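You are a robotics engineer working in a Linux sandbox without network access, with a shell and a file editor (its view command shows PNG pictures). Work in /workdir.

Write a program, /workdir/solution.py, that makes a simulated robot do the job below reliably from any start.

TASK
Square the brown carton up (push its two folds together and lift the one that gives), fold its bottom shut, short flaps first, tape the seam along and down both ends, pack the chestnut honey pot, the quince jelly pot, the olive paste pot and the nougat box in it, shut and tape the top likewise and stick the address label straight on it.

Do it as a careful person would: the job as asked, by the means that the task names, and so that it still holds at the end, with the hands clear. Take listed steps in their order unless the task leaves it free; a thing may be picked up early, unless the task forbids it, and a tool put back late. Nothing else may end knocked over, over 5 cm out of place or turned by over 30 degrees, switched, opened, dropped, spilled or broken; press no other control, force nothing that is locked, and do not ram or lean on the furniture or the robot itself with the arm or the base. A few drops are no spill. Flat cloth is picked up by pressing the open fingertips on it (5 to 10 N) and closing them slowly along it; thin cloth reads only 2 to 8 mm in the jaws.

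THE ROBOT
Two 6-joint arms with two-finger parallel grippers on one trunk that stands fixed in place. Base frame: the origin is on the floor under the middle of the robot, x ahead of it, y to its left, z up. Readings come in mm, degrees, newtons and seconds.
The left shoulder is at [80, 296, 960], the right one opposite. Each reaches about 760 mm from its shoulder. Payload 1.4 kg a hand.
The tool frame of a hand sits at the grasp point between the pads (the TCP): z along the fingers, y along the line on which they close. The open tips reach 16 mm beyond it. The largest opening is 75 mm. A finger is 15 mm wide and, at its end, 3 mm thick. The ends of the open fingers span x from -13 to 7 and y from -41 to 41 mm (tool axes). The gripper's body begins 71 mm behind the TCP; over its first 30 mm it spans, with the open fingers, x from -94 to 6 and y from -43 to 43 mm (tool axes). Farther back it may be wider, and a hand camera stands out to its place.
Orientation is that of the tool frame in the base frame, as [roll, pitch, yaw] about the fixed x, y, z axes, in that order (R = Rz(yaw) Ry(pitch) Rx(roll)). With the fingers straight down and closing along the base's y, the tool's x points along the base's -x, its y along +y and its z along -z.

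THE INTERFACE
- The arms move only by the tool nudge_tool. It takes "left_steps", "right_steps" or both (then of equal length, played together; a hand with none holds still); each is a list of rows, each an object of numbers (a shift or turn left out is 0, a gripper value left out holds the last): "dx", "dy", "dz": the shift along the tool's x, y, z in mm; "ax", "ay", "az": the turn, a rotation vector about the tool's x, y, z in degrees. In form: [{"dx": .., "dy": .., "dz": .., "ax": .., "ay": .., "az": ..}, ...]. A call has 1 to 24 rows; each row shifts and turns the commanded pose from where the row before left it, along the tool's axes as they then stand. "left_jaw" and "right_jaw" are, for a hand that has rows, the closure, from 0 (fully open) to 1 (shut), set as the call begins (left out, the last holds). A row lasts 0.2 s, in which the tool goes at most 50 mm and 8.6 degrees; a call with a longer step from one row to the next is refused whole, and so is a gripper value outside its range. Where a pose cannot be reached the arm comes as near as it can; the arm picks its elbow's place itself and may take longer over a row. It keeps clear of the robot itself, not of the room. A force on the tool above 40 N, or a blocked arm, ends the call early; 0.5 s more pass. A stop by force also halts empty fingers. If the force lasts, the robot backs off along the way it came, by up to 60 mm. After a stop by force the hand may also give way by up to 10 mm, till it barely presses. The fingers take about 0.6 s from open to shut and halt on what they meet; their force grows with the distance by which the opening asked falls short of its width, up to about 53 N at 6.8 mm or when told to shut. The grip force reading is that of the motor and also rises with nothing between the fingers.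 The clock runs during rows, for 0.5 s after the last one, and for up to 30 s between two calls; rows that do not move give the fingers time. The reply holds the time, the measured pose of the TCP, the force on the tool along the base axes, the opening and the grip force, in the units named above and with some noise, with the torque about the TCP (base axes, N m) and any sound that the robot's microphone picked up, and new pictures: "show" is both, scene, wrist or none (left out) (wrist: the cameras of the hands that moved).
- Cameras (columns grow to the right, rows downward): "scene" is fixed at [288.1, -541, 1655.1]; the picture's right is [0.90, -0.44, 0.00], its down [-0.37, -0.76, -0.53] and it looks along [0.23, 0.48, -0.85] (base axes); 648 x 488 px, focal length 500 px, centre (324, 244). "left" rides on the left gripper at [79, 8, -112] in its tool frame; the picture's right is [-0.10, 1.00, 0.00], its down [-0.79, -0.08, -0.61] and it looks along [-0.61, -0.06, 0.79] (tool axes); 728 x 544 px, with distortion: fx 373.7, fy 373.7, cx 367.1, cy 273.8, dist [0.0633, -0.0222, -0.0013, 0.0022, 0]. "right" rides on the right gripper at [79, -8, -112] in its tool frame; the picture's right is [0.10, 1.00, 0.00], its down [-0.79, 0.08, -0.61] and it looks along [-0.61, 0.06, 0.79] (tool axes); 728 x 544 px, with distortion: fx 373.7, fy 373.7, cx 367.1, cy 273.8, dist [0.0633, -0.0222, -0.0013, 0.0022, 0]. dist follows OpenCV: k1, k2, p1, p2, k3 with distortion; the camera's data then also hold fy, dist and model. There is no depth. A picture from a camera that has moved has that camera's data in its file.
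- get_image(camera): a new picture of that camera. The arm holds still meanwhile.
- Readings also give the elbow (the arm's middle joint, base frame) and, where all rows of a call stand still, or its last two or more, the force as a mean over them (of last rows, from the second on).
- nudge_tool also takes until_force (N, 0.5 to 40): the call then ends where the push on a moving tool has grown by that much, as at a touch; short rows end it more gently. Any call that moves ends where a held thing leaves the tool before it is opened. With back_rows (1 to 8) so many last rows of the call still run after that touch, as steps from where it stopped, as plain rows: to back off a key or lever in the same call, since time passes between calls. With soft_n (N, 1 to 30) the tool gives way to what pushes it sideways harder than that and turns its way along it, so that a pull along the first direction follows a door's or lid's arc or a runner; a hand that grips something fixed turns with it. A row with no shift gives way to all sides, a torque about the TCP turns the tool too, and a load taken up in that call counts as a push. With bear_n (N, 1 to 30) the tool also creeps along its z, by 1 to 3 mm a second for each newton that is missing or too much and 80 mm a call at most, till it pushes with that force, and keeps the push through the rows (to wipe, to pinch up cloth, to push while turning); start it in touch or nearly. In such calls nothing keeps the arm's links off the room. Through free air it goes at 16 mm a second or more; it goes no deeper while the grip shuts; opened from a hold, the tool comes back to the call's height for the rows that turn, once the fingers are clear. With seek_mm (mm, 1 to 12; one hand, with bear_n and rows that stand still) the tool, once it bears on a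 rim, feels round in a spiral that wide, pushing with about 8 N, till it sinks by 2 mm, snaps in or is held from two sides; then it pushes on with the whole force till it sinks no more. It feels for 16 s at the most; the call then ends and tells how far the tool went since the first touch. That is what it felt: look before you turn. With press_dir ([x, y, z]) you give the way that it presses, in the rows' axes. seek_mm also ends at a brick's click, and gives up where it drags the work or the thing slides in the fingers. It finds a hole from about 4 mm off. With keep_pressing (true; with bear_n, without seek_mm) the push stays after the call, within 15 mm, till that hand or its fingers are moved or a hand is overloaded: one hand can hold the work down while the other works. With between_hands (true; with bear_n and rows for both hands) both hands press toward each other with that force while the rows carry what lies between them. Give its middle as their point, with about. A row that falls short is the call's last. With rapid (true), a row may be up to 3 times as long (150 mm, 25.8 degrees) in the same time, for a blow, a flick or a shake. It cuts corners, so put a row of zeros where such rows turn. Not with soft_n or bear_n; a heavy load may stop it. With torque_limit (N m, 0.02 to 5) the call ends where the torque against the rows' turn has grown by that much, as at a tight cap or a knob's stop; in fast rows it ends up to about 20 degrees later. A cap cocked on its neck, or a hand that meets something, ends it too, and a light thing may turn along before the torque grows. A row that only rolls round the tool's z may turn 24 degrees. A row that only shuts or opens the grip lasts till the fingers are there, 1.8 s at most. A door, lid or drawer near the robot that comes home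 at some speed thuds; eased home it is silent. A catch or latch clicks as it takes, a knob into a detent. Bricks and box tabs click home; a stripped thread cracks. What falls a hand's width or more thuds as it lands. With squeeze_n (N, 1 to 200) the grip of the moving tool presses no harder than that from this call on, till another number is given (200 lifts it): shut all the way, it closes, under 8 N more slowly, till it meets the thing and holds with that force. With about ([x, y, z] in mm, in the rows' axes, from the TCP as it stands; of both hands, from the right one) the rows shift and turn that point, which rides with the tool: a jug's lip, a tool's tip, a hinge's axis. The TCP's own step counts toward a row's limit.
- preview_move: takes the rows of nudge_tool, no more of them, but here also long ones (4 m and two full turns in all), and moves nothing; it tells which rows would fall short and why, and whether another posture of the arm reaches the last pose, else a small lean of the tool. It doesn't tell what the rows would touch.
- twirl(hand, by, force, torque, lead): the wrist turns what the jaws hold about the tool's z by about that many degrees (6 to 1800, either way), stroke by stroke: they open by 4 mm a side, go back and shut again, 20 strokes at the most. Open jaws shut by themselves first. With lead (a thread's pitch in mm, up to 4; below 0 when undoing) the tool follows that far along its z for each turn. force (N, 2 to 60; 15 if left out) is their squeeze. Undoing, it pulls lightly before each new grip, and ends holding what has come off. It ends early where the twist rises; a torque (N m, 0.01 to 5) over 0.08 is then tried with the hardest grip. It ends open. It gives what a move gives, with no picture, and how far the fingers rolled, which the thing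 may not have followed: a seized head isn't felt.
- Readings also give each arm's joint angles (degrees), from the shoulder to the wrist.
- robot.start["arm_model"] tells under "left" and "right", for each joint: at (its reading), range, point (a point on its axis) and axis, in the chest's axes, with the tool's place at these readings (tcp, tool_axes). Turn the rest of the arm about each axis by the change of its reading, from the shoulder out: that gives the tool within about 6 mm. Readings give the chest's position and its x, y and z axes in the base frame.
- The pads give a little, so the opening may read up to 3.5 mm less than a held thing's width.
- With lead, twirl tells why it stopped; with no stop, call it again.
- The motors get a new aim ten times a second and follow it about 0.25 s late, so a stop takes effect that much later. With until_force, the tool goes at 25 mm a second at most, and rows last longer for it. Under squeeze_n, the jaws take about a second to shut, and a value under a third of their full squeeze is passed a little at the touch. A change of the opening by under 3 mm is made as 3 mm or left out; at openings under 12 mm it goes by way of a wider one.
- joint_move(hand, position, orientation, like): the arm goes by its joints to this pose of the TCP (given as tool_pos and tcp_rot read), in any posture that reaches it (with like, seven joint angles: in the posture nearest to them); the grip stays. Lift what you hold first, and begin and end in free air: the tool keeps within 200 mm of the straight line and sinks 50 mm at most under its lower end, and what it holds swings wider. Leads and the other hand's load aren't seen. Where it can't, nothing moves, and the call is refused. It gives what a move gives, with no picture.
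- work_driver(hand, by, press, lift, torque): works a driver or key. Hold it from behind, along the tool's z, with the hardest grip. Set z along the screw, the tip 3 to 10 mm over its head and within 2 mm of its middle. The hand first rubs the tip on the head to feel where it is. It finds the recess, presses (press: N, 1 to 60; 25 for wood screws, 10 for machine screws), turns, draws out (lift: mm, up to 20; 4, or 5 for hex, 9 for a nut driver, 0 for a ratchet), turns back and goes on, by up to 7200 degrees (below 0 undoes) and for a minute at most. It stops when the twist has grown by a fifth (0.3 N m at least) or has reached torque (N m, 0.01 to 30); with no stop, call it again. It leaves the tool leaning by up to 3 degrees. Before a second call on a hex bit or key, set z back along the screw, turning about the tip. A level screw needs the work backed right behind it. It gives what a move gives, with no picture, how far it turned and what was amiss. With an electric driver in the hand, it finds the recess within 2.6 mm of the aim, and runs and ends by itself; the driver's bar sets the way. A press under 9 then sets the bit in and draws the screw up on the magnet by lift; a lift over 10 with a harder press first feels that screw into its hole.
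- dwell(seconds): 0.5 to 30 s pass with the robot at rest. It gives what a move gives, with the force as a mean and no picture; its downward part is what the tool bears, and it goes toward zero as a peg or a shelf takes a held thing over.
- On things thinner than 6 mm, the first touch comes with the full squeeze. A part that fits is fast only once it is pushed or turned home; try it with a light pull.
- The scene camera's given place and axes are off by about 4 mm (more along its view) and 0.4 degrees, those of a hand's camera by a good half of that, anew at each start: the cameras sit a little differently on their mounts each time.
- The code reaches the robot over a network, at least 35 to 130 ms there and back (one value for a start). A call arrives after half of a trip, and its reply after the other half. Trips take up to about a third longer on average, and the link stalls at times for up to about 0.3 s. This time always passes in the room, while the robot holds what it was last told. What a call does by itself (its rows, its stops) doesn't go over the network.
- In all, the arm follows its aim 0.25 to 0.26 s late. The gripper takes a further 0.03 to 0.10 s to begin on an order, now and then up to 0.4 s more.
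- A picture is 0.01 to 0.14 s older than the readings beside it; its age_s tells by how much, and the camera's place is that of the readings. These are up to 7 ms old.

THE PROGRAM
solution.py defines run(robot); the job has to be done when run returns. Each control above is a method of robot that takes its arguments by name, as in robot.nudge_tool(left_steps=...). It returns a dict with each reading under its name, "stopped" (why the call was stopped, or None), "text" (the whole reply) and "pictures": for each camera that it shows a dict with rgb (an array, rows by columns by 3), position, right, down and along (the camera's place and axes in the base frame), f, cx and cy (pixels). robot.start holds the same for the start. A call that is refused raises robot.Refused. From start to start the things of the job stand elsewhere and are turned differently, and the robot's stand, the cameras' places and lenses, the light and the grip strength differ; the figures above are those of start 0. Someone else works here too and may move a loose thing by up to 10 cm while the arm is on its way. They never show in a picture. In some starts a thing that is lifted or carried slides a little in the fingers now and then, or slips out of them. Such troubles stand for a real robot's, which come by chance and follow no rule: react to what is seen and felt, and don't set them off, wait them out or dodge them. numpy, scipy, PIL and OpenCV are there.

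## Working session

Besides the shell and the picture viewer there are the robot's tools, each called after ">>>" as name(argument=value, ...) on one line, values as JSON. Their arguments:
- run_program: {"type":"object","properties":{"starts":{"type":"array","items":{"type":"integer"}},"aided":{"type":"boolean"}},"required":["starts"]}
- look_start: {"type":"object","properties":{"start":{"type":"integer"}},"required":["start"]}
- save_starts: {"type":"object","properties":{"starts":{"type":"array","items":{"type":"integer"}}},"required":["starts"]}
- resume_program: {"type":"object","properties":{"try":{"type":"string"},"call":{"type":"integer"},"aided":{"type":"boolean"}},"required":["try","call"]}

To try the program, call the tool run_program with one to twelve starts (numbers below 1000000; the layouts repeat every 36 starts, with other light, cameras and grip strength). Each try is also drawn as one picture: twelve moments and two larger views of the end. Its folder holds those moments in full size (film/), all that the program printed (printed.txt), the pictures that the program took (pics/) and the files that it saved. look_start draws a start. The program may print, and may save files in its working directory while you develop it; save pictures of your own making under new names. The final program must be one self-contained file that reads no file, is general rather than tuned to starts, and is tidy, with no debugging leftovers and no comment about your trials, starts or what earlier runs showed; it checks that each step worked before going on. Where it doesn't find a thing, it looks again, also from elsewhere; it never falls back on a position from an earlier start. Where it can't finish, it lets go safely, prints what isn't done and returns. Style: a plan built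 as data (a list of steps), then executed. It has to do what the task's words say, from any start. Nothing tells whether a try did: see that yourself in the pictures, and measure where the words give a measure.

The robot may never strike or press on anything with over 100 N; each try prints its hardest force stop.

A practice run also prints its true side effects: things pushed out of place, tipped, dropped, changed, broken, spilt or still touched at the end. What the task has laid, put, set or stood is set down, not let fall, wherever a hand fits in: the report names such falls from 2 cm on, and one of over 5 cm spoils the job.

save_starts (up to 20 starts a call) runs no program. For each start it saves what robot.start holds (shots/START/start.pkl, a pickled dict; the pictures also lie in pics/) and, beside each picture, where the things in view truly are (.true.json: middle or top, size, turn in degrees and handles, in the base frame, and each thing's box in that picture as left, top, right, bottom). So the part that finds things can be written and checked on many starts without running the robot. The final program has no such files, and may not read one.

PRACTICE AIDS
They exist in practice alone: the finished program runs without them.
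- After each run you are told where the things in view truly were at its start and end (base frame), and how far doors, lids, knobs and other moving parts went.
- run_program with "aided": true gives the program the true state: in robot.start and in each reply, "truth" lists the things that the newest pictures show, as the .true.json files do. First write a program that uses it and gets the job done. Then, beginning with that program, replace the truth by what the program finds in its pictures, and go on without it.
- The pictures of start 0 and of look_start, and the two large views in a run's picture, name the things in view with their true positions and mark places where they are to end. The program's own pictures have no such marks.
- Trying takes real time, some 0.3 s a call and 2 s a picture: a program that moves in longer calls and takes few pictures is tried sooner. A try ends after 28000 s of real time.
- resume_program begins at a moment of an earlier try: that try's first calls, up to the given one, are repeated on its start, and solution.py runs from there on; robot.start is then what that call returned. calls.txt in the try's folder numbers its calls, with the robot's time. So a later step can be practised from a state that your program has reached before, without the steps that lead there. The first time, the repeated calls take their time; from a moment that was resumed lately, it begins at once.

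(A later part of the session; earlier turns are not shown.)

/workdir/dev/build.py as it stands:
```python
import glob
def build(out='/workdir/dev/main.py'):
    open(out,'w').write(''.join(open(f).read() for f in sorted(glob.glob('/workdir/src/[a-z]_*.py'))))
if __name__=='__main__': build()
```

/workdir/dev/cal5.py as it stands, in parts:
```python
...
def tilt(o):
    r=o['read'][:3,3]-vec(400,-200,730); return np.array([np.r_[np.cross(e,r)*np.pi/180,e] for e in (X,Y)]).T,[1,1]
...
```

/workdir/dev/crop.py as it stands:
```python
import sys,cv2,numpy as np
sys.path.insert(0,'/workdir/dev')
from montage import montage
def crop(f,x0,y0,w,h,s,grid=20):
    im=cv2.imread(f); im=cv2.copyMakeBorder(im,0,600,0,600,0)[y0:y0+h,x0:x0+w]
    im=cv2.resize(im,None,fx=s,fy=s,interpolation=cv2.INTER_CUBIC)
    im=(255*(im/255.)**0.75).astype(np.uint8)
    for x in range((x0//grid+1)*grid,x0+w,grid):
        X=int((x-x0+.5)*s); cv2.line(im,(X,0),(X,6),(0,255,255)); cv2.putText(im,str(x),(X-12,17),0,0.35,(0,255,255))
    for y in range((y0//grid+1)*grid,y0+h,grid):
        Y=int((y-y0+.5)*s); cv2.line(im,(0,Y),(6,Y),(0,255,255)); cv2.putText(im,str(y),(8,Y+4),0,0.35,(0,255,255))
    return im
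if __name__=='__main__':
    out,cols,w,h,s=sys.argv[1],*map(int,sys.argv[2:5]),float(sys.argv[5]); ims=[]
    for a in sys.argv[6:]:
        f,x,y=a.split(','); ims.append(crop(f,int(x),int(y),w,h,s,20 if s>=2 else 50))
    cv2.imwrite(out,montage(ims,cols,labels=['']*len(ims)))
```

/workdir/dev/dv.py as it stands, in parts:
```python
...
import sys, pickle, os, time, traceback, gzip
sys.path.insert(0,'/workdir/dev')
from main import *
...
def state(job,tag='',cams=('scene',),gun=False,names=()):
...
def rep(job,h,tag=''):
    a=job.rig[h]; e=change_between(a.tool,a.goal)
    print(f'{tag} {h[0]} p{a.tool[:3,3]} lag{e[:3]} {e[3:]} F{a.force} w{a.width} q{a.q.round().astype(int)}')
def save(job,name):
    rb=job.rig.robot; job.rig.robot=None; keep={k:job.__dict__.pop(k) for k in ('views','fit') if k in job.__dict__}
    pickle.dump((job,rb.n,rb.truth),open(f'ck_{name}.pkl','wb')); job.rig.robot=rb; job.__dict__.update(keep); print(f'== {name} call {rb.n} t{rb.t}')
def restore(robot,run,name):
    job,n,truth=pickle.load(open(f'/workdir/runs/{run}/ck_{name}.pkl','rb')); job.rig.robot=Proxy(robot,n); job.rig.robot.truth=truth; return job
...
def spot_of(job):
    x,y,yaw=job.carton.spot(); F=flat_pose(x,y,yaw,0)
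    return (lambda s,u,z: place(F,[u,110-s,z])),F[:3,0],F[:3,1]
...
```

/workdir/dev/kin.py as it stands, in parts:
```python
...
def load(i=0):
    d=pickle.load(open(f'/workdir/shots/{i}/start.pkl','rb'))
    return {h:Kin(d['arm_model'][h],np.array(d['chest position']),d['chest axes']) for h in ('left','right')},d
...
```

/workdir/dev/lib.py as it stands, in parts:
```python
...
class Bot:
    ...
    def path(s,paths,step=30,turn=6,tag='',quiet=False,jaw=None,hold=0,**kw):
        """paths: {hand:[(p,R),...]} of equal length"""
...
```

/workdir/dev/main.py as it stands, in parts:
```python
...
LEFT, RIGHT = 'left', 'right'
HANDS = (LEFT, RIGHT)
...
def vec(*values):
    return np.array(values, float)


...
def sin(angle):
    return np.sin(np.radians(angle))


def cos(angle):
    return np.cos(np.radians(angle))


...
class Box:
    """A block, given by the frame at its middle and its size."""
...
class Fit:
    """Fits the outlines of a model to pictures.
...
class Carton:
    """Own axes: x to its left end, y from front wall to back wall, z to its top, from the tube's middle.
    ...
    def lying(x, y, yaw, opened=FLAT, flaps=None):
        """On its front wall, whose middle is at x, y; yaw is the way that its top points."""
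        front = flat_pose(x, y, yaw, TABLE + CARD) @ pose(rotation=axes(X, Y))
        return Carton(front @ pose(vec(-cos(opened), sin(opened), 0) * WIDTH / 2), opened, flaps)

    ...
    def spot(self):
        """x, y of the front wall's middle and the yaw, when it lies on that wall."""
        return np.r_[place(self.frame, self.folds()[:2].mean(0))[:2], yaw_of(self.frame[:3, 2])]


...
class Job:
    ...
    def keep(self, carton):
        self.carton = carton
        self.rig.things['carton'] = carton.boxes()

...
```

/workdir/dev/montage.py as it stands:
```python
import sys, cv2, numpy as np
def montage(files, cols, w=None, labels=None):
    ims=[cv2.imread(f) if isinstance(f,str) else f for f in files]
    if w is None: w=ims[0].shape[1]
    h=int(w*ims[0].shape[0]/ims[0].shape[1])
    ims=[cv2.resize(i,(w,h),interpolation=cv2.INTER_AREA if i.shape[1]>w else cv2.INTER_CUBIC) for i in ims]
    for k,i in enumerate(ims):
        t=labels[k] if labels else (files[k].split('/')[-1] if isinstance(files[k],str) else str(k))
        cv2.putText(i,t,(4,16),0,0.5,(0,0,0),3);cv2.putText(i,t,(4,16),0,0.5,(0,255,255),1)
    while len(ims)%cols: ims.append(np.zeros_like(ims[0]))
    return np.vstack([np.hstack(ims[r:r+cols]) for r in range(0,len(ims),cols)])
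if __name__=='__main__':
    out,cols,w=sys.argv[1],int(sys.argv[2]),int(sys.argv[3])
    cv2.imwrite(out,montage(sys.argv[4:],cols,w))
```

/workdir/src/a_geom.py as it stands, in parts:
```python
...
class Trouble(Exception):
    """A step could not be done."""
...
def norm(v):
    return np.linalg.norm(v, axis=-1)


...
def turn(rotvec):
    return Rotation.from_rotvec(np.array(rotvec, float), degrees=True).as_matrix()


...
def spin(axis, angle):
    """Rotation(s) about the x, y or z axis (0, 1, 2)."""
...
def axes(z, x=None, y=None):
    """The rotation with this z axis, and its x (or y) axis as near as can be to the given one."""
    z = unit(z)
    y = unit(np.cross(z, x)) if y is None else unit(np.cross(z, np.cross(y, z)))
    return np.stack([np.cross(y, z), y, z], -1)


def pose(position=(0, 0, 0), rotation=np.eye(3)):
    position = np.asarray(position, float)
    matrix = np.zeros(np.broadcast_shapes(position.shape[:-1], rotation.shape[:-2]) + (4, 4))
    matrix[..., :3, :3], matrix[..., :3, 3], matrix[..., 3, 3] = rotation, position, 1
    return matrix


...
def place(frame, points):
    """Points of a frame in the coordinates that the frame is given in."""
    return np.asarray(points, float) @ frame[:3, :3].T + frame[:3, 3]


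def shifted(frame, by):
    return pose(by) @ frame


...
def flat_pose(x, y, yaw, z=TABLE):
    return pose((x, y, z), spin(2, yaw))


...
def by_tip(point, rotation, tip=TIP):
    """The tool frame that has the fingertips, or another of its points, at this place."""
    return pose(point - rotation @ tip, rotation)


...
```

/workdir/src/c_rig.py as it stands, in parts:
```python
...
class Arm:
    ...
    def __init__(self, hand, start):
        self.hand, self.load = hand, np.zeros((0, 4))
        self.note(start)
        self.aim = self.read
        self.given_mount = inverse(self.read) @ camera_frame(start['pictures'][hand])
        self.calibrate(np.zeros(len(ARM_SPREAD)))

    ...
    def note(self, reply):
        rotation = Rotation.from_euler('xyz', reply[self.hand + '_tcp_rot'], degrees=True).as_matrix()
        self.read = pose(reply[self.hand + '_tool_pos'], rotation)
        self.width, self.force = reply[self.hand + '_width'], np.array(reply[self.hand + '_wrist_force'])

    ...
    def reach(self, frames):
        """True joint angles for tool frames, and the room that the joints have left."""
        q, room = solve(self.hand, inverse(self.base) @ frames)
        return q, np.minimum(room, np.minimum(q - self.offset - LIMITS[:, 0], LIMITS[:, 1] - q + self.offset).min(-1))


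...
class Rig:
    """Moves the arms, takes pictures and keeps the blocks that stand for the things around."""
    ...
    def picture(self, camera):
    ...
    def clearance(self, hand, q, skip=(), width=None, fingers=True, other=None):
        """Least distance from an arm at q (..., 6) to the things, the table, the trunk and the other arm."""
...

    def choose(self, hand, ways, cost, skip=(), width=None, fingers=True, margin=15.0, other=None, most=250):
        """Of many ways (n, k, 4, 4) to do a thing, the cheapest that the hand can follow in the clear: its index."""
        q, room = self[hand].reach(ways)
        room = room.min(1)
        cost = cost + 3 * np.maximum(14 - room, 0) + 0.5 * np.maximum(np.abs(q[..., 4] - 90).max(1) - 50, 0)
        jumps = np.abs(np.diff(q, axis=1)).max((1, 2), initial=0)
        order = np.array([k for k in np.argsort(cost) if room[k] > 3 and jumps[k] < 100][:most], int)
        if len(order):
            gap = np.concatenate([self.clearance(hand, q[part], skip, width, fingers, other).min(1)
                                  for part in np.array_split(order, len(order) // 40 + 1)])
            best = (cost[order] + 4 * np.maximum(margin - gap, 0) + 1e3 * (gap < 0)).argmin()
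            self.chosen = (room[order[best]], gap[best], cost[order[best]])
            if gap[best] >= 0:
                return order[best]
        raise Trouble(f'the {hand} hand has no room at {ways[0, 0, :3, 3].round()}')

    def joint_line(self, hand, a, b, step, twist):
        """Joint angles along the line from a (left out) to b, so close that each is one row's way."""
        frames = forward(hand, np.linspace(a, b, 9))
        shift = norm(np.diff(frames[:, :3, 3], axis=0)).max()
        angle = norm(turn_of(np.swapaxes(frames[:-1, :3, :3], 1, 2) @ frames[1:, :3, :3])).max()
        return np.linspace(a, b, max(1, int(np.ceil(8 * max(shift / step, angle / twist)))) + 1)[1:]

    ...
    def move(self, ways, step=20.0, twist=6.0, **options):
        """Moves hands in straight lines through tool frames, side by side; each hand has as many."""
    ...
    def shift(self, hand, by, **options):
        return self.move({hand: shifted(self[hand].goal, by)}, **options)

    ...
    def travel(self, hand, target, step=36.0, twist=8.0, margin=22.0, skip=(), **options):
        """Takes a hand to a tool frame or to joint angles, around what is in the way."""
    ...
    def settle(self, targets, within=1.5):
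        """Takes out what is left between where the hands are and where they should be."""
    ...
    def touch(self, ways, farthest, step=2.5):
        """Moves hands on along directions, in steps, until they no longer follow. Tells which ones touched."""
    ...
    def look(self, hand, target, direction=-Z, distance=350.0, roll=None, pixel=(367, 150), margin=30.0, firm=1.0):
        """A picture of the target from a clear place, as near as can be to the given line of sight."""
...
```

```bash
cd /workdir; ls runs/023_start5/pics; f=($(ls runs/023_start5/pics/*right.png)); python dev/crop.py v/a.png 2 300 200 2.5 ${f[0]},200,110 ${f[1]},200,110 ${f[2]},200,110
```

```text
073_right.json
073_right.png
096_right.json
096_right.png
098_right.json
098_right.png
100_right.json
100_right.png
102_right.json
102_right.png
104_right.json
104_right.png
107_right.json
107_right.png
```

View /workdir/v/a.png

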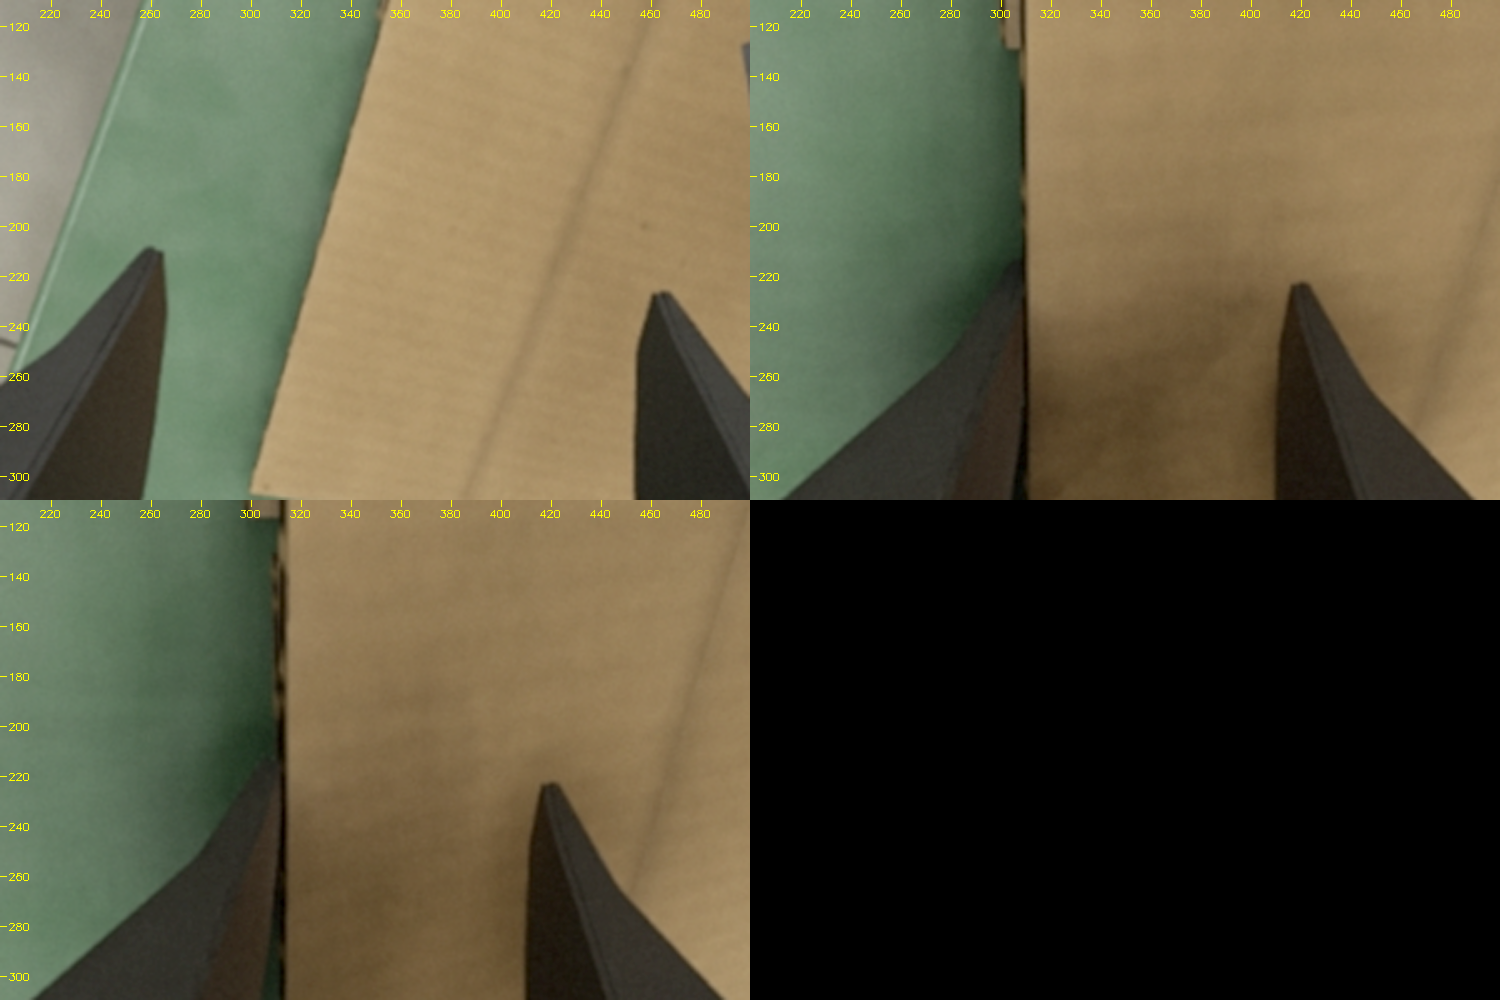

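```bash
cd /workdir; cat > solution.py <<'E'
import sys; sys.path.insert(0,'/workdir/dev')
from dv import *
def run(robot):
    job=restore(robot,'023_start5','met'); rig=job.rig
    P,t,l=spot_of(job); T0=rig[RIGHT].tool
    for phi in (6,12,20,30,45,60,75):
        r=81
        rig.move({RIGHT:shifted(T0,t*(r*(1-cos(phi))+8)+Z*(r*sin(phi)+2))},step=6); rep(job,RIGHT,str(phi)); state(job,str(phi),cams=(RIGHT,))
    save(job,'raised')
    rig.shift(RIGHT,-t*50+Z*20); state(job,'let go',cams=(RIGHT,)); robot.dwell(seconds=10); state(job,'later',cams=(RIGHT,))
E
```

```text
(no output)
```

>>> resume_program(try="023_start5", call=76, aided=true)

```text
start 5: the program ran to its end; ended at 129 s after 18 calls; force stops 0; side effects: pacco back is still touched; picture: runs/024_start5/film.png
truly, at the start (base frame, mm): brown carton middle [368.0, -72.0, 722.0], turned -85.0 degrees; chestnut honey pot middle [424.0, 147.0, 753.0], turned -100.0 degrees; brown carton inside top [324.0, -76.0, 803.0], turned -85.0 degrees; quince jelly pot middle [435.0, 317.0, 753.0], turned -91.0 degrees; olive paste pot middle [496.0, 233.0, 753.0], turned 62.0 degrees; nougat box middle [328.0, 273.0, 755.0], turned -130.0 degrees; address label middle [591.0, 113.0, 795.0], turned -116.0 degrees; brown carton left bottom flap middle [279.0, -49.0, 728.0], turned to 0.0 degrees (shut 90.0, open 0.0); brown carton front bottom flap middle [277.0, -79.0, 722.0], turned to 0.0 degrees (shut 90.0, open 0.0); brown carton left wall middle [366.0, -42.0, 728.0], turned to 2.0 degrees (shut 90.0, open 0.0); brown carton left top flap middle [453.0, -35.0, 728.0], turned to 0.0 degrees (shut 90.0, open 0.0); brown carton back bottom flap middle [290.0, -239.0, 731.0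], turned to 0.0 degrees (shut 90.0, open 0.0); brown carton front top flap middle [459.0, -65.0, 722.0], turned to 0.0 degrees (shut 90.0, open 0.0); brown carton back wall middle [381.0, -232.0, 731.0], turned to 178.0 degrees (shut 90.0, open 0.0); brown carton right bottom flap middle [296.0, -269.0, 725.0], turned to -0.0 degrees (shut 90.0, open 0.0); brown carton right wall middle [383.0, -262.0, 725.0], turned to 2.0 degrees (shut 90.0, open 0.0)
truly, at the end (base frame, mm): brown carton middle [436.0, -78.0, 722.0], turned -80.0 degrees; chestnut honey pot middle [424.0, 147.0, 753.0], turned -100.0 degrees; brown carton inside top [392.0, -86.0, 803.0], turned -80.0 degrees; quince jelly pot middle [435.0, 317.0, 753.0], turned -91.0 degrees; olive paste pot middle [496.0, 233.0, 753.0], turned 62.0 degrees; nougat box middle [328.0, 273.0, 755.0], turned -130.0 degrees; address label middle [591.0, 113.0, 795.0], turned -116.0 degrees; brown carton back wall middle [464.0, -235.0, 731.0], turned to 178.0 degrees (shut 90.0, open 0.0); brown carton left wall middle [431.0, -48.0, 728.0], turned to 2.0 degrees (shut 90.0, open 0.0); brown carton front top flap middle [526.0, -62.0, 722.0], turned to 0.9 degrees (shut 90.0, open 0.0); brown carton back bottom flap middle [374.0, -251.0, 731.0], turned to 0.1 degrees (shut 90.0, open 0.0); brown carton right wall middle [469.0, -265.0, 725.0], turned to 2.0 degrees (shut 90.0, open 0.0); brown carton back top flap middle [554.0, -219.0, 732.0], turned to -0.5 degrees (shut 90.0, open 0.0); brown carton front bottom flap middle [346.0, -94.0, 722.0], turned to 0.0 degrees (shut 90.0, open 0.0); brown carton right bottom flap middle [383.0, -280.0, 725.0], turned to -0.0 degrees (shut 90.0, open 0.0); brown carton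 left top flap middle [517.0, -33.0, 729.0], turned to -0.5 degrees (shut 90.0, open 0.0)
truly, parts that move: brown carton left bottom flap turns from 90 (shut) to 0 (open) degrees: 0 at the start, 0 to 0 on the way, 0 at the end; brown carton front bottom flap turns from 90 (shut) to 0 (open) degrees: 0 at the start, 0 to 0 on the way, 0 at the end; brown carton left wall turns from 90 (shut) to 0 (open) degrees: 2 at the start, 2 to 2 on the way, 2 at the end; brown carton left top flap turns from 90 (shut) to 0 (open) degrees: 0 at the start, -0.5 to 0 on the way, -0.5 at the end; brown carton back bottom flap turns from 90 (shut) to 0 (open) degrees: 0 at the start, -8.9 to 0.1 on the way, 0.1 at the end; brown carton front top flap turns from 90 (shut) to 0 (open) degrees: 0 at the start, 0 to 0.9 on the way, 0.9 at the end; brown carton back wall turns from 90 (shut) to 0 (open) degrees: 178 at the start, 178 to 178 on the way, 178 at the end; brown carton right bottom flap turns from 90 (shut) to 0 (open) degrees: -0 at the start, -0 to -0 on the way, -0 at the end
6 r p[ 340.2 -239.7  749.4] lag[4.9 1.8 3.3] [ 0.4 -0.9  0. ] F[-1.8 -0.1 -5.2] w40.0 q[  3  18 156 -15  88  84]
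6 #78 | bB-4 fB0 lB0 rB-0 C[435, -78, 722] y-80 t0 lw2 bT0 fT0 lT0
12 r p[ 339.1 -239.3  757.2] lag[7.3 1.6 3.9] [ 0.5 -1.3 -0.1] F[-0.9 -0.4 -5. ] w40.0 q[  3  15 156 -12  88  84]
12 #80 | bB-6 fB0 lB0 rB-0 C[436, -78, 722] y-80 t0 lw2 bT0 fT0 lT0
20 r p[ 339.7 -239.3  766.2] lag[9.7 2.  5.8] [ 0.8 -2.1 -0.2] F[-2.1 -0.3 -5.5] w40.3 q[  3  13 154  -7  88  84]
20 #82 | bB-9 fB0 lB0 rB-0 C[436, -78, 723] y-80 t1 lw2 bT-0 fT1 lT-0
30 r p[ 356.1 -237.4  783.8] lag[-0.7  0.9  1. ] [ 0.6  0.5 -0.3] F[ 0.  -1.2 -3.1] w40.0 q[  3  10 152  -5  88  84]
30 #84 | bB0 fB0 lB0 rB-0 C[436, -78, 722] y-80 t0 lw2 bT-0 fT1 lT-0
45 r p[ 367.7 -235.2  800.3] lag[0.4 0.6 1.2] [ 0.6  0.4 -0.4] F[ 1.  -0.8 -2.2] w40.0 q[  3   8 148   1  88  85]
45 #86 | bB0 fB0 lB0 rB-0 C[436, -78, 722] y-80 t0 lw2 bT-0 fT1 lT-0
60 r p[ 386.5 -232.9  816. ] lag[-1.8  0.7 -1.6] [ 0.4  0.8 -0.5] F[-1.9 -0.7  0.7] w40.0 q[  4   8 143   6  88  85]
60 #88 | bB0 fB0 lB0 rB-0 C[436, -78, 722] y-80 t0 lw2 bT-0 fT1 lT-0
75 r p[ 405.1 -229.9  822.4] lag[-1.   0.4  0.1] [ 0.3  0.6 -0.4] F[-2.5 -0.7  0.1] w40.0 q[  4  10 138   9  88  85]
75 #90 | bB0 fB0 lB0 rB-0 C[436, -78, 722] y-80 t0 lw2 bT-0 fT1 lT-0
== raised call 90 t116.7
let go #92 | bB0 fB0 lB0 rB-0 C[436, -78, 722] y-80 t0 lw2 bT-0 fT1 lT-0
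later #93 | bB0 fB0 lB0 rB-0 C[436, -78, 722] y-80 t0 lw2 bT-0 fT1 lT-0
```

```bash
cd /workdir; cat > solution.py <<'E'
import sys; sys.path.insert(0,'/workdir/dev')
from dv import *
def run(robot):
    job=restore(robot,'022_start5','dragged'); rig=job.rig
    P,t,l=spot_of(job); rig.shift(LEFT,Z*50)
    n=2000; tilt=rig.random.uniform(20,50,n); sw=rig.random.uniform(-25,25,n); sg=rig.random.choice([-1,1],n); ro=rig.random.uniform(-20,20,n)
    d=spin(2,sw)@t; z=d*sin(tilt)[:,None]-Z*cos(tilt)[:,None]; R=axes(z,y=t*sg[:,None])
    low=np.stack([np.full(n,-1.),-sg*3.,np.full(n,15.)],1)
    W=np.stack([pose(P(146,u,zz)-np.einsum('nij,nj->ni',R,low),R) for u,zz in ((-150,760),(-150,726.5),(-118,726.5))],1)
    k=rig.choose(LEFT,W,abs(tilt-42)+abs(sw),skip=('carton','table'),width=0); print(rig.chosen,tilt[k],sw[k],sg[k]); W=W[k]
    rig.travel(LEFT,W[0],jaws={LEFT:0},margin=15); rig.move({LEFT:W[1]}); rig.settle({LEFT:W[1]},1); rep(job,LEFT,'low'); print(place(rig[LEFT].tool,low[k]))
    rig.shift(LEFT,t*32,step=6); rep(job,LEFT,'in'); print(place(rig[LEFT].tool,low[k])); state(job,'in',cams=(LEFT,))
    rig.shift(LEFT,-Z*12,step=3); rep(job,LEFT,'pin'); print(place(rig[LEFT].tool,low[k])); state(job,'pin',cams=(LEFT,))
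    v=rig.look(RIGHT,P(300,-40,730),-Z,300)
    f=Fit(flat_shape,job.carton.spot()+np.r_[t[:2]*10,0],(10,10,4),[v],24); print(f.values,f.quality)
    job.keep(Carton.lying(*f.values)); save(job,'pinned')
    P,t,l=spot_of(job)
    z=l*sin(tilt)[:,None]-Z*cos(tilt)[:,None]; R=axes(z,y=l*sg[:,None]); 
    W=np.stack([pose(P(s,-30,zz)-np.einsum('nij,nj->ni',R,low),R) for s,zz in ((400,760),(400,722),(377,722),(220,860))],1)
    k=rig.choose(RIGHT,W,abs(tilt-50),skip=('carton','table'),width=0); print(rig.chosen,tilt[k],sg[k]); W=W[k]
    rig.travel(RIGHT,W[0],jaws={RIGHT:0},margin=15); rig.move({RIGHT:W[1]}); rig.settle({RIGHT:W[1]},1); rep(job,RIGHT,'low')
    rig.shift(RIGHT,l*26,step=6); rep(job,RIGHT,'in'); state(job,'in',cams=(RIGHT,)); save(job,'atfold')
    G=rig[RIGHT].goal
    for phi in (5,10,20,30):
        rig.move({RIGHT:shifted(G,l*(160*(1-cos(phi))+3)+Z*160*sin(phi))},step=6); rep(job,RIGHT,str(phi)); state(job,str(phi))
    rep(job,LEFT); save(job,'raised')
E
```

```text
(no output)
```

>>> resume_program(try="022_start5", call=56, aided=true)

```text
start 5: the program crashed; ended at 92 s after 1 calls; force stops 0; side effects: none; picture: runs/025_start5/film.png
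truly, at the start (base frame, mm): brown carton middle [368.0, -72.0, 722.0], turned -85.0 degrees; chestnut honey pot middle [424.0, 147.0, 753.0], turned -100.0 degrees; brown carton inside top [324.0, -76.0, 803.0], turned -85.0 degrees; quince jelly pot middle [435.0, 317.0, 753.0], turned -91.0 degrees; olive paste pot middle [496.0, 233.0, 753.0], turned 62.0 degrees; nougat box middle [328.0, 273.0, 755.0], turned -130.0 degrees; address label middle [591.0, 113.0, 795.0], turned -116.0 degrees; brown carton left bottom flap middle [279.0, -49.0, 728.0], turned to 0.0 degrees (shut 90.0, open 0.0); brown carton front bottom flap middle [277.0, -79.0, 722.0], turned to 0.0 degrees (shut 90.0, open 0.0); brown carton left wall middle [366.0, -42.0, 728.0], turned to 2.0 degrees (shut 90.0, open 0.0); brown carton left top flap middle [453.0, -35.0, 728.0], turned to 0.0 degrees (shut 90.0, open 0.0); brown carton back bottom flap middle [290.0, -239.0, 731.0], turned to 0.0 degrees (shut 90.0, open 0.0); brown carton front top flap middle [459.0, -65.0, 722.0], turned to 0.0 degrees (shut 90.0, open 0.0); brown carton back wall middle [381.0, -232.0, 731.0], turned to 178.0 degrees (shut 90.0, open 0.0); brown carton right bottom flap middle [296.0, -269.0, 725.0], turned to -0.0 degrees (shut 90.0, open 0.0); brown carton right wall middle [383.0, -262.0, 725.0], turned to 2.0 degrees (shut 90.0, open 0.0)
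truly, at the end (base frame, mm): brown carton middle [432.0, -79.0, 722.0], turned -82.0 degrees; chestnut honey pot middle [424.0, 147.0, 753.0], turned -100.0 degrees; brown carton inside top [388.0, -86.0, 803.0], turned -82.0 degrees; nougat box middle [328.0, 273.0, 755.0], turned -130.0 degrees; address label middle [591.0, 113.0, 795.0], turned -116.0 degrees; brown carton left wall middle [427.0, -49.0, 728.0], turned to 2.0 degrees (shut 90.0, open 0.0); brown carton back wall middle [455.0, -237.0, 731.0], turned to 178.0 degrees (shut 90.0, open 0.0); brown carton front top flap middle [522.0, -66.0, 722.0], turned to 0.0 degrees (shut 90.0, open 0.0); brown carton left top flap middle [514.0, -36.0, 728.0], turned to 0.0 degrees (shut 90.0, open 0.0); brown carton front bottom flap middle [341.0, -92.0, 722.0], turned to 0.0 degrees (shut 90.0, open 0.0); brown carton back top flap middle [546.0, -224.0, 731.0], turned to 0.0 degrees (shut 90.0, open 0.0); brown carton right wall middle [460.0, -267.0, 725.0], turned to 2.0 degrees (shut 90.0, open 0.0); brown carton left bottom flap middle [341.0, -62.0, 728.0], turned to 0.0 degrees (shut 90.0, open 0.0); brown carton back bottom flap middle [365.0, -251.0, 731.0], turned to 0.0 degrees (shut 90.0, open 0.0); brown carton right bottom flap middle [373.0, -280.0, 725.0], turned to -0.0 degrees (shut 90.0, open 0.0); label feeder middle [614.0, 102.0, 757.0], turned -116.0 degrees
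truly, parts that move: brown carton left bottom flap turns from 90 (shut) to 0 (open) degrees: 0 at the start, 0 to 0 on the way, 0 at the end; brown carton front bottom flap turns from 90 (shut) to 0 (open) degrees: 0 at the start, 0 to 0 on the way, 0 at the end; brown carton left wall turns from 90 (shut) to 0 (open) degrees: 2 at the start, 2 to 2 on the way, 2 at the end; brown carton left top flap turns from 90 (shut) to 0 (open) degrees: 0 at the start, 0 to 0 on the way, 0 at the end; brown carton back bottom flap turns from 90 (shut) to 0 (open) degrees: 0 at the start, 0 to 0 on the way, 0 at the end; brown carton front top flap turns from 90 (shut) to 0 (open) degrees: 0 at the start, 0 to 0 on the way, 0 at the end; brown carton back wall turns from 90 (shut) to 0 (open) degrees: 178 at the start, 178 to 178 on the way, 178 at the end; brown carton right bottom flap turns from 90 (shut) to 0 (open) degrees: -0 at the start, -0 to -0 on the way, -0 at the end
Traceback (most recent call last):
  File "solution.py", line 10, in run
    k=rig.choose(LEFT,W,abs(tilt-42)+abs(sw),skip=('carton','table'),width=0); print(rig.chosen,tilt[k],sw[k],sg[k]); W=W[k]
  File "/workdir/dev/main.py", line 602, in choose
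    raise Trouble(f'the {hand} hand has no room at {ways[0, 0, :3, 3].round()}')
main.Trouble: the left hand has no room at [ 276. -143.  773.]
```

```bash
cd /workdir/dev; cat > t12.py <<'E'
from dv import *
job,n,truth=pickle.load(open('/workdir/runs/022_start5/ck_dragged.pkl','rb')); rig=job.rig
P,t,l=spot_of(job)
for off in ([0,0,0],[0,80,0],[-80,0,0],[-80,80,0],[60,0,0]):
  print(off,P(146,-131,726)+off)
  for tilt in (20,30,40,50):
    o=''
    for sw in (-60,-45,-30,-15,0,15):
      best=None
      for sg in (1,-1):
        d=spin(2,sw)@t; z=d*sin(tilt)-Z*cos(tilt); R=axes(z,y=t*sg)
        q,room=rig[LEFT].reach(by_tip(P(146,-131,726)+off,R)); c=rig.clearance(LEFT,q,skip=('carton','table','other'),width=0)
        o+=f' {room:4.0f}/{c:3.0f}'
      o+=' |'
    print(tilt,o)
E
python t12.py
```

```text
[0, 0, 0] [ 301.5 -135.4  726. ]
20    62/ 78  -41/ 68 |   59/ 72  -42/ 57 |   53/ 65  -43/ 50 |   44/ 60  -44/ 46 |   30/ 59  -45/ 48 |   -5/ 44  -45/ 53 |
30    68/ 66  -43/ 40 |   66/ 49  -45/ 28 |   62/ 37  -46/ 22 |   54/ 30  -47/ 16 |   37/ 29  -48/ 17 |  -11/ 33  -48/ 25 |
40    66/ 45  -45/  8 |   69/ 25  -47/ -2 |   59/ 10  -49/-12 |   52/  2  -50/-10 |   41/  2  -50/-10 |  -23/  7  -51/ -1 |
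50    54/ 20  -48/-15 |   62/  1  -50/-35 |   52/-12  -52/-34 |   43/-20  -52/-41 |   39/-23  -53/-32 |  -41/-18  -53/-22 |
[0, 80, 0] [301.5 -55.4 726. ]
20    70/ 78  -34/ 66 |   72/ 72  -36/ 57 |   68/ 65  -37/ 50 |   61/ 60  -39/ 46 |   52/ 59  -39/ 48 |   43/ 63  -40/ 53 |
30    57/ 66  -36/ 38 |   60/ 49  -39/ 26 |   66/ 37  -40/ 20 |   63/ 30  -42/ 16 |   58/ 29  -43/ 17 |   43/ 34  -43/ 25 |
40    46/ 43  -39/  3 |   50/ 25  -42/ -6 |   57/ 10  -44/-14 |   53/  2  -45/-12 |   49/  2  -45/-10 |   41/ 10  -46/ -1 |
50    38/ 17  -43/-22 |   42/ -1  -46/-41 |   51/-12  -47/-36 |   44/-20  -48/-42 |   39/-24  -48/-32 |   37/-13  -48/-22 |
[-80, 0, 0] [ 221.5 -135.4  726. ]
20    67/ -2  -51/-10 |   62/ -5  -53/-16 |   55/-11  -54/-23 |   46/-14  -55/-26 |   35/-14  -56/-26 |   23/-11  -56/-23 |
30    70/-10  -53/-30 |   70/-24  -56/-37 |   64/-33  -58/-45 |   53/-38  -59/-50 |   36/-38  -60/-44 |   10/-37  -59/-38 |
40    58/-24  -55/-45 |   63/-38  -59/-55 |   55/-43  -62/-55 |   50/-51  -60/-47 |   35/-55  -60/-55 |  -11/-58  -61/-51 |
50    49/-37  -58/-53 |   56/-51  -62/-59 |   46/-57  -59/-58 |   40/-49  -55/-57 |   32/-54  -55/-54 |  -39/-44  -57/-50 |
[-80, 80, 0] [221.5 -55.4 726. ]
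20    59/ -2  -46/-10 |   62/ -5  -48/-16 |   67/-11  -50/-23 |   62/-14  -51/-26 |   53/-14  -52/-26 |   44/-11  -52/-23 |
30    48/-10  -48/-30 |   52/-24  -52/-37 |   59/-33  -54/-45 |   60/-38  -56/-50 |   55/-38  -57/-44 |   41/-36  -57/-38 |
40    38/-24  -51/-45 |   44/-38  -55/-55 |   53/-43  -59/-55 |   50/-51  -61/-47 |   49/-55  -62/-55 |   35/-59  -61/-51 |
50    30/-37  -54/-52 |   37/-51  -59/-58 |   47/-57  -60/-57 |   40/-49  -57/-58 |   39/-54  -56/-54 |   27/-44  -58/-50 |
[60, 0, 0] [ 361.5 -135.4  726. ]
20    56/112  -34/122 |   53/109  -36/113 |   47/101  -37/107 |   27/ 88  -37/105 |   -4/ 56  -38/106 |  -40/ 45  -38/111 |
30    63/120  -36/ 90 |   61/105  -38/ 79 |   57/ 95  -39/ 74 |   51/ 89  -39/ 73 |   14/ 76  -40/ 76 |  -39/ 35  -40/ 83 |
40    67/ 91  -39/ 59 |   65/ 77  -41/ 43 |   61/ 65  -41/ 37 |   53/ 59  -41/ 41 |   27/ 60  -41/ 47 |  -44/ 24  -42/ 59 |
50    58/ 61  -43/ 38 |   64/ 44  -44/ 17 |   56/ 35  -44/  5 |   46/ 30  -43/  7 |   36/ 33  -42/ 20 |  -54/ 11  -42/ 37 |
```

```bash
cd /workdir; python - <<'E'
p='src/c_rig.py'; s=open(p).read()
a=s.index('    def choose('); b=s.index('    def joint_line(')
s=s[:a]+'''    def choose(self, hand, ways, cost, skip=(), width=None, fingers=True, margin=15.0, other=None):
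        """Of many ways (n, k, 4, 4) to do a thing, the cheapest that the hand can follow in the clear: its index."""
        q, room = self[hand].reach(ways)
        room = room.min(1)
        cost = cost + 3 * np.maximum(14 - room, 0) + 0.5 * np.maximum(np.abs(q[..., 4] - 90).max(1) - 50, 0)
        order = np.argsort(cost)
        order = order[(room[order] > 3) & (np.abs(np.diff(q[order], axis=1)).max((1, 2), initial=0) < 100)][:1500]
        best, least = None, np.inf
        for part in np.array_split(order, len(order) // 30 + 1):
            if not len(part) or cost[part[0]] > least:
                break
            gap = self.clearance(hand, q[part], skip, width, fingers, other).min(1)
            total = np.where(gap < 0, np.inf, cost[part] + 3 * np.maximum(margin - gap, 0))
            if total.min() < least:
                best, least = part[total.argmin()], total.min()
                self.chosen = vec(room[best], gap[total.argmin()], least)
        if best is None:
            raise Trouble(f'the {hand} hand has no room at {ways[0, 0, :3, 3].round()}')
        return best

'''+s[b:]
open(p,'w').write(s)
s=open('solution.py').read().replace('((-150,760),(-150,726.5),(-118,726.5))','((-143,760),(-143,726.5),(-118,726.5))').replace('t*32','t*25')
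open('solution.py','w').write(s)
E
python dev/build.py
cat > dev/dry.py <<'E'
"""dry run of solution.py with an ideal robot and blank pictures"""
import sys; sys.path.insert(0,'/workdir/dev'); sys.path.insert(0,'/workdir')
import os; os.makedirs('/tmp/dry',exist_ok=True); os.chdir('/tmp/dry')
import dv
from dv import *
class Fake:
    Refused=KeyError; start={}
    def reply(s):
        r={'stopped':None,'text':'','t':0}
        for h in HANDS:
            r[h+'_tool_pos']=s.T[h][:3,3].tolist(); r[h+'_tcp_rot']=Rotation.from_matrix(s.T[h][:3,:3]).as_euler('xyz',degrees=True).tolist(); r[h+'_width']=s.w[h]; r[h+'_wrist_force']=[0,0,0]; r[h+'_gripper_force']=0
        return r
    def nudge_tool(s,**k):
        for h in HANDS:
            for r in k.get(h+'_steps',[]):
                d=vec(r['dx'],r['dy'],r['dz']); a=vec(r['ax'],r['ay'],r['az'])
                assert norm(d)<=50*(3 if k.get('rapid') else 1) and (norm(a)<=8.6*(3 if k.get('rapid') else 1) or norm(a[:2])<1e-3),r
                s.T[h]=s.T[h]@pose(d,turn(a))
            if h+'_jaw' in k: s.w[h]=75*(1-k[h+'_jaw'])
        return s.reply()
    def dwell(s,**k): return s.reply()
    def get_image(s,camera):
        p=dict(pickle.load(open('/workdir/shots/5/start.pkl','rb'))['pictures'][camera])
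        if camera in HANDS:
            F=s.T[camera]@s.job.rig[camera].given_mount; p.update(position=F[:3,3],right=F[:3,0],down=F[:3,1],along=F[:3,2]); p['rgb']=p['rgb']*0
        return {'pictures':{camera:p}}
fake=Fake(); old=dv.restore
def restore(robot,run,name):
    job=old(robot,run,name); fake.T={h:job.rig[h].aim for h in HANDS}; fake.w={h:job.rig[h].width for h in HANDS}; fake.job=job; return job
dv.restore=restore; dv.state=lambda job,tag='',cams=('scene',),**k:[job.rig.picture(c) for c in cams]; dv.rep=lambda *a,**k:None
class F2:
    def __init__(s,shape,guess,*a,**k): s.values=np.array(guess,float); s.quality=1; s.matched=100; s.doubt=s.values*0
dv.Fit=main.Fit=F2
main.Rig.touch=lambda s,ways,far,**k:(s.move({h:shifted(s[h].goal,w*far/2) for h,w in ways.items()}),list(ways))[1]
import solution; t=time.time(); solution.run(fake); print('DRY OK',round(time.time()-t,1))
E
python dev/dry.py
```

```text
[56.  17.3 30.7] 31.582151402249554 -20.241868268219626 1
[ 289.6 -137.1  726.5]
[ 314.4 -133.6  726.5]
[ 314.4 -133.6  714.5]
[436.  -79.9   8.1] 1
== pinned call 65 t0
[14.  86.8 13.1] 36.867746967498505 1
== atfold call 69 t0
== raised call 77 t0
DRY OK 0.2
```

>>> resume_program(try="022_start5", call=56, aided=true)

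```text
start 5: the program ran to its end; ended at 119 s after 25 calls; force stops 0; side effects: pacco front bottom is still touched; picture: runs/026_start5/film.png
truly, at the start (base frame, mm): brown carton middle [368.0, -72.0, 722.0], turned -85.0 degrees; chestnut honey pot middle [424.0, 147.0, 753.0], turned -100.0 degrees; brown carton inside top [324.0, -76.0, 803.0], turned -85.0 degrees; quince jelly pot middle [435.0, 317.0, 753.0], turned -91.0 degrees; olive paste pot middle [496.0, 233.0, 753.0], turned 62.0 degrees; nougat box middle [328.0, 273.0, 755.0], turned -130.0 degrees; address label middle [591.0, 113.0, 795.0], turned -116.0 degrees; brown carton left bottom flap middle [279.0, -49.0, 728.0], turned to 0.0 degrees (shut 90.0, open 0.0); brown carton front bottom flap middle [277.0, -79.0, 722.0], turned to 0.0 degrees (shut 90.0, open 0.0); brown carton left wall middle [366.0, -42.0, 728.0], turned to 2.0 degrees (shut 90.0, open 0.0); brown carton left top flap middle [453.0, -35.0, 728.0], turned to 0.0 degrees (shut 90.0, open 0.0); brown carton back bottom flap middle [290.0, -239.0, 731.0], turned to 0.0 degrees (shut 90.0, open 0.0); brown carton front top flap middle [459.0, -65.0, 722.0], turned to 0.0 degrees (shut 90.0, open 0.0); brown carton back wall middle [381.0, -232.0, 731.0], turned to 178.0 degrees (shut 90.0, open 0.0); brown carton right bottom flap middle [296.0, -269.0, 725.0], turned to -0.0 degrees (shut 90.0, open 0.0); brown carton right wall middle [383.0, -262.0, 725.0], turned to 2.0 degrees (shut 90.0, open 0.0)
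truly, at the end (base frame, mm): brown carton middle [452.0, -76.0, 722.0], turned -85.0 degrees; chestnut honey pot middle [424.0, 147.0, 753.0], turned -100.0 degrees; brown carton inside top [407.0, -80.0, 804.0], turned -85.0 degrees; quince jelly pot middle [435.0, 317.0, 753.0], turned -91.0 degrees; olive paste pot middle [496.0, 233.0, 753.0], turned 62.0 degrees; nougat box middle [328.0, 273.0, 755.0], turned -130.0 degrees; address label middle [591.0, 113.0, 795.0], turned -116.0 degrees; brown carton front bottom flap middle [361.0, -84.0, 722.0], turned to -0.0 degrees (shut 90.0, open 0.0); brown carton left bottom flap middle [362.0, -54.0, 728.0], turned to 0.2 degrees (shut 90.0, open 0.0); brown carton right wall middle [468.0, -266.0, 725.0], turned to 2.0 degrees (shut 90.0, open 0.0); brown carton right bottom flap middle [380.0, -273.0, 725.0], turned to 0.0 degrees (shut 90.0, open 0.0); brown carton back wall middle [465.0, -236.0, 731.0], turned to 178.0 degrees (shut 90.0, open 0.0); brown carton back bottom flap middle [374.0, -243.0, 731.0], turned to 0.0 degrees (shut 90.0, open 0.0); brown carton left wall middle [449.0, -46.0, 728.0], turned to 2.0 degrees (shut 90.0, open 0.0); brown carton right top flap middle [555.0, -258.0, 725.0], turned to -0.0 degrees (shut 90.0, open 0.0); brown carton back top flap middle [556.0, -228.0, 731.0], turned to 0.0 degrees (shut 90.0, open 0.0)
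truly, parts that move: brown carton left bottom flap turns from 90 (shut) to 0 (open) degrees: 0 at the start, 0 to 0.2 on the way, 0.2 at the end; brown carton front bottom flap turns from 90 (shut) to 0 (open) degrees: 0 at the start, -0.1 to 0 on the way, -0 at the end; brown carton left wall turns from 90 (shut) to 0 (open) degrees: 2 at the start, 2 to 2 on the way, 2 at the end; brown carton left top flap turns from 90 (shut) to 0 (open) degrees: 0 at the start, 0 to 0 on the way, 0 at the end; brown carton back bottom flap turns from 90 (shut) to 0 (open) degrees: 0 at the start, 0 to 0 on the way, 0 at the end; brown carton front top flap turns from 90 (shut) to 0 (open) degrees: 0 at the start, 0 to 0 on the way, 0 at the end; brown carton back wall turns from 90 (shut) to 0 (open) degrees: 178 at the start, 178 to 178 on the way, 178 at the end; brown carton right bottom flap turns from 90 (shut) to 0 (open) degrees: -0 at the start, -0 to -0 on the way, 0 at the end
[54.7 13.9 29.9] 32.877005905952174 -17.541020017280378 1
low l p[ 284.2 -135.3  740.5] lag[ 2.2  0.6 -1.7] [ 0.4 -0.7 -0.3] F[-0.1  3.5  1.6] w0.0 q[ 72  60  77  27 118 -11]
[ 289.8 -138.4  726.5]
in l p[ 310.5 -129.4  741.5] lag[ 0.6 -1.8 -2.8] [-0.2  0.  -0.6] F[-2.3  5.2  2.3] w0.0 q[ 69  60  75  27 118 -14]
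[ 316.4 -132.2  727.6]
in #63 | bB0 fB0 lB0 rB-0 C[449, -77, 722] y-85 t0 lw2 bT0 fT0 lT0
pin l p[ 311.6 -129.2  735. ] lag[-0.5 -2.  -8.3] [-1.   0.9 -0.3] F[-5.   4.2 11.4] w0.0 q[ 70  62  75  26 119 -14]
[ 317.6 -131.9  721.2]
pin #65 | bB0 fB-0 lB0 rB-0 C[450, -77, 722] y-85 t0 lw2 bT0 fT0 lT0
[441.5 -79.9   4.7] 1.0
== pinned call 67 t104.6
[14.  81.8  8. ] 41.983100586428364 1
low r p[ 433.6 -375.5  741.8] lag[  3.3  -9.8 -20.1] [-4.  -0.8  0.3] F[ 0.6  0.  17. ] w0.0 q[-24  69  65  71  53 -37]
in r p[ 432.7 -359.4  736.8] lag[  2.1   0.1 -15.1] [-2.  -0.1 -0.4] F[-0.3 -7.4 18.2] w0.0 q[-22  66  71  65  54 -34]
in #73 | bB0 fB-0 lB0 rB-0 C[451, -77, 724] y-85 t1 lw2 bT0
== atfold call 73 t112.3
5 r p[ 432.9 -358.4  739.2] lag[ 1.6  2.7 -3.5] [-0.2  0.1 -0.3] F[ 2.8 -8.5  5.9] w0.0 q[-21  64  73  63  55 -33]
5 #75 | bB0 fB-0 lB0 rB0 C[451, -77, 724] y-85 t1 lw2 bT0
10 r p[ 433.5 -356.3  746. ] lag[0.8 2.4 3.5] [ 0.5  0.1 -0.8] F[ 3.8 -2.7 -1.2] w0.0 q[-21  63  73  63  55 -33]
10 #77 | bB0 fB-0 lB0 rB0 C[452, -76, 722] y-85 t0 lw2 bT0
20 r p[ 433.8 -348.5  771.6] lag[-0.1  1.8  4.8] [ 0.7  0.4 -0.7] F[ 4.4 -2.9 -1.5] w0.0 q[-20  59  75  65  55 -31]
20 #79 | bB0 fB-0 lB0 rB0 C[452, -76, 722] y-85 t0 lw2 bT0
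30 r p[ 432.2 -337.6  796.8] lag[0.6 2.6 4.9] [ 0.8  0.4 -0.7] F[ 4.  -2.7 -2.1] w0.0 q[-18  54  77  66  55 -30]
30 #81 | bB0 fB-0 lB0 rB0 C[452, -76, 722] y-85 t0 lw2 bT0
 l p[ 312.9 -129.1  734.9] lag[-1.9 -2.1 -8.1] [-1.4  1.5 -0.2] F[-4.1  2.1 10.1] w0.0 q[ 70  62  75  26 120 -15]
== raised call 81 t118.4
```

```bash
cd /workdir; cat > solution.py <<'E'
import sys; sys.path.insert(0,'/workdir/dev')
from dv import *
def run(robot):
    job=restore(robot,'026_start5','pinned'); rig=job.rig
    rig.things['gun']=[Box(flat_pose(481,-507,15,749),(307,135,58))]
    P,t,l=spot_of(job)
    n=2000; tilt=rig.random.uniform(10,50,n); sw=rig.random.uniform(-35,35,n); sg=rig.random.choice([-1,1],n)
    low=np.stack([np.full(n,-1.),-sg*3.,np.full(n,15.)],1)
    d=spin(2,sw)@l; z=d*sin(tilt)[:,None]-Z*cos(tilt)[:,None]; R=axes(z,y=l*sg[:,None]); 
    W=np.stack([pose(P(s,-30,zz)-np.einsum('nij,nj->ni',R,low),R) for s,zz in ((400,760),(400,723),(377,723),(220,860))],1)
    k=rig.choose(RIGHT,W,abs(tilt-50)+.3*abs(sw),skip=('carton','table'),width=0); print(rig.chosen,tilt[k],sw[k],sg[k]); W=W[k]
    rig.travel(RIGHT,W[0],jaws={RIGHT:0},margin=15); rig.move({RIGHT:W[1]}); rig.settle({RIGHT:W[1]},1); rep(job,RIGHT,'low')
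    rig.shift(RIGHT,l*8); print(rig.touch({RIGHT:l},30)); rep(job,RIGHT,'in'); state(job,'in',cams=(RIGHT,)); save(job,'atfold')
    G=rig[RIGHT].goal
    for phi in (5,10,20,30):
        rig.move({RIGHT:shifted(G,l*(160*(1-cos(phi)))+Z*160*sin(phi))},step=6); rep(job,RIGHT,str(phi)); state(job,str(phi))
    rep(job,LEFT); save(job,'raised')
E
python dev/dry.py
```

```text
[34.1 15.2 30.3] 21.61046373643821 -6.341850928628073 1
['right']
== atfold call 72 t0
== raised call 80 t0
DRY OK 0.1
```

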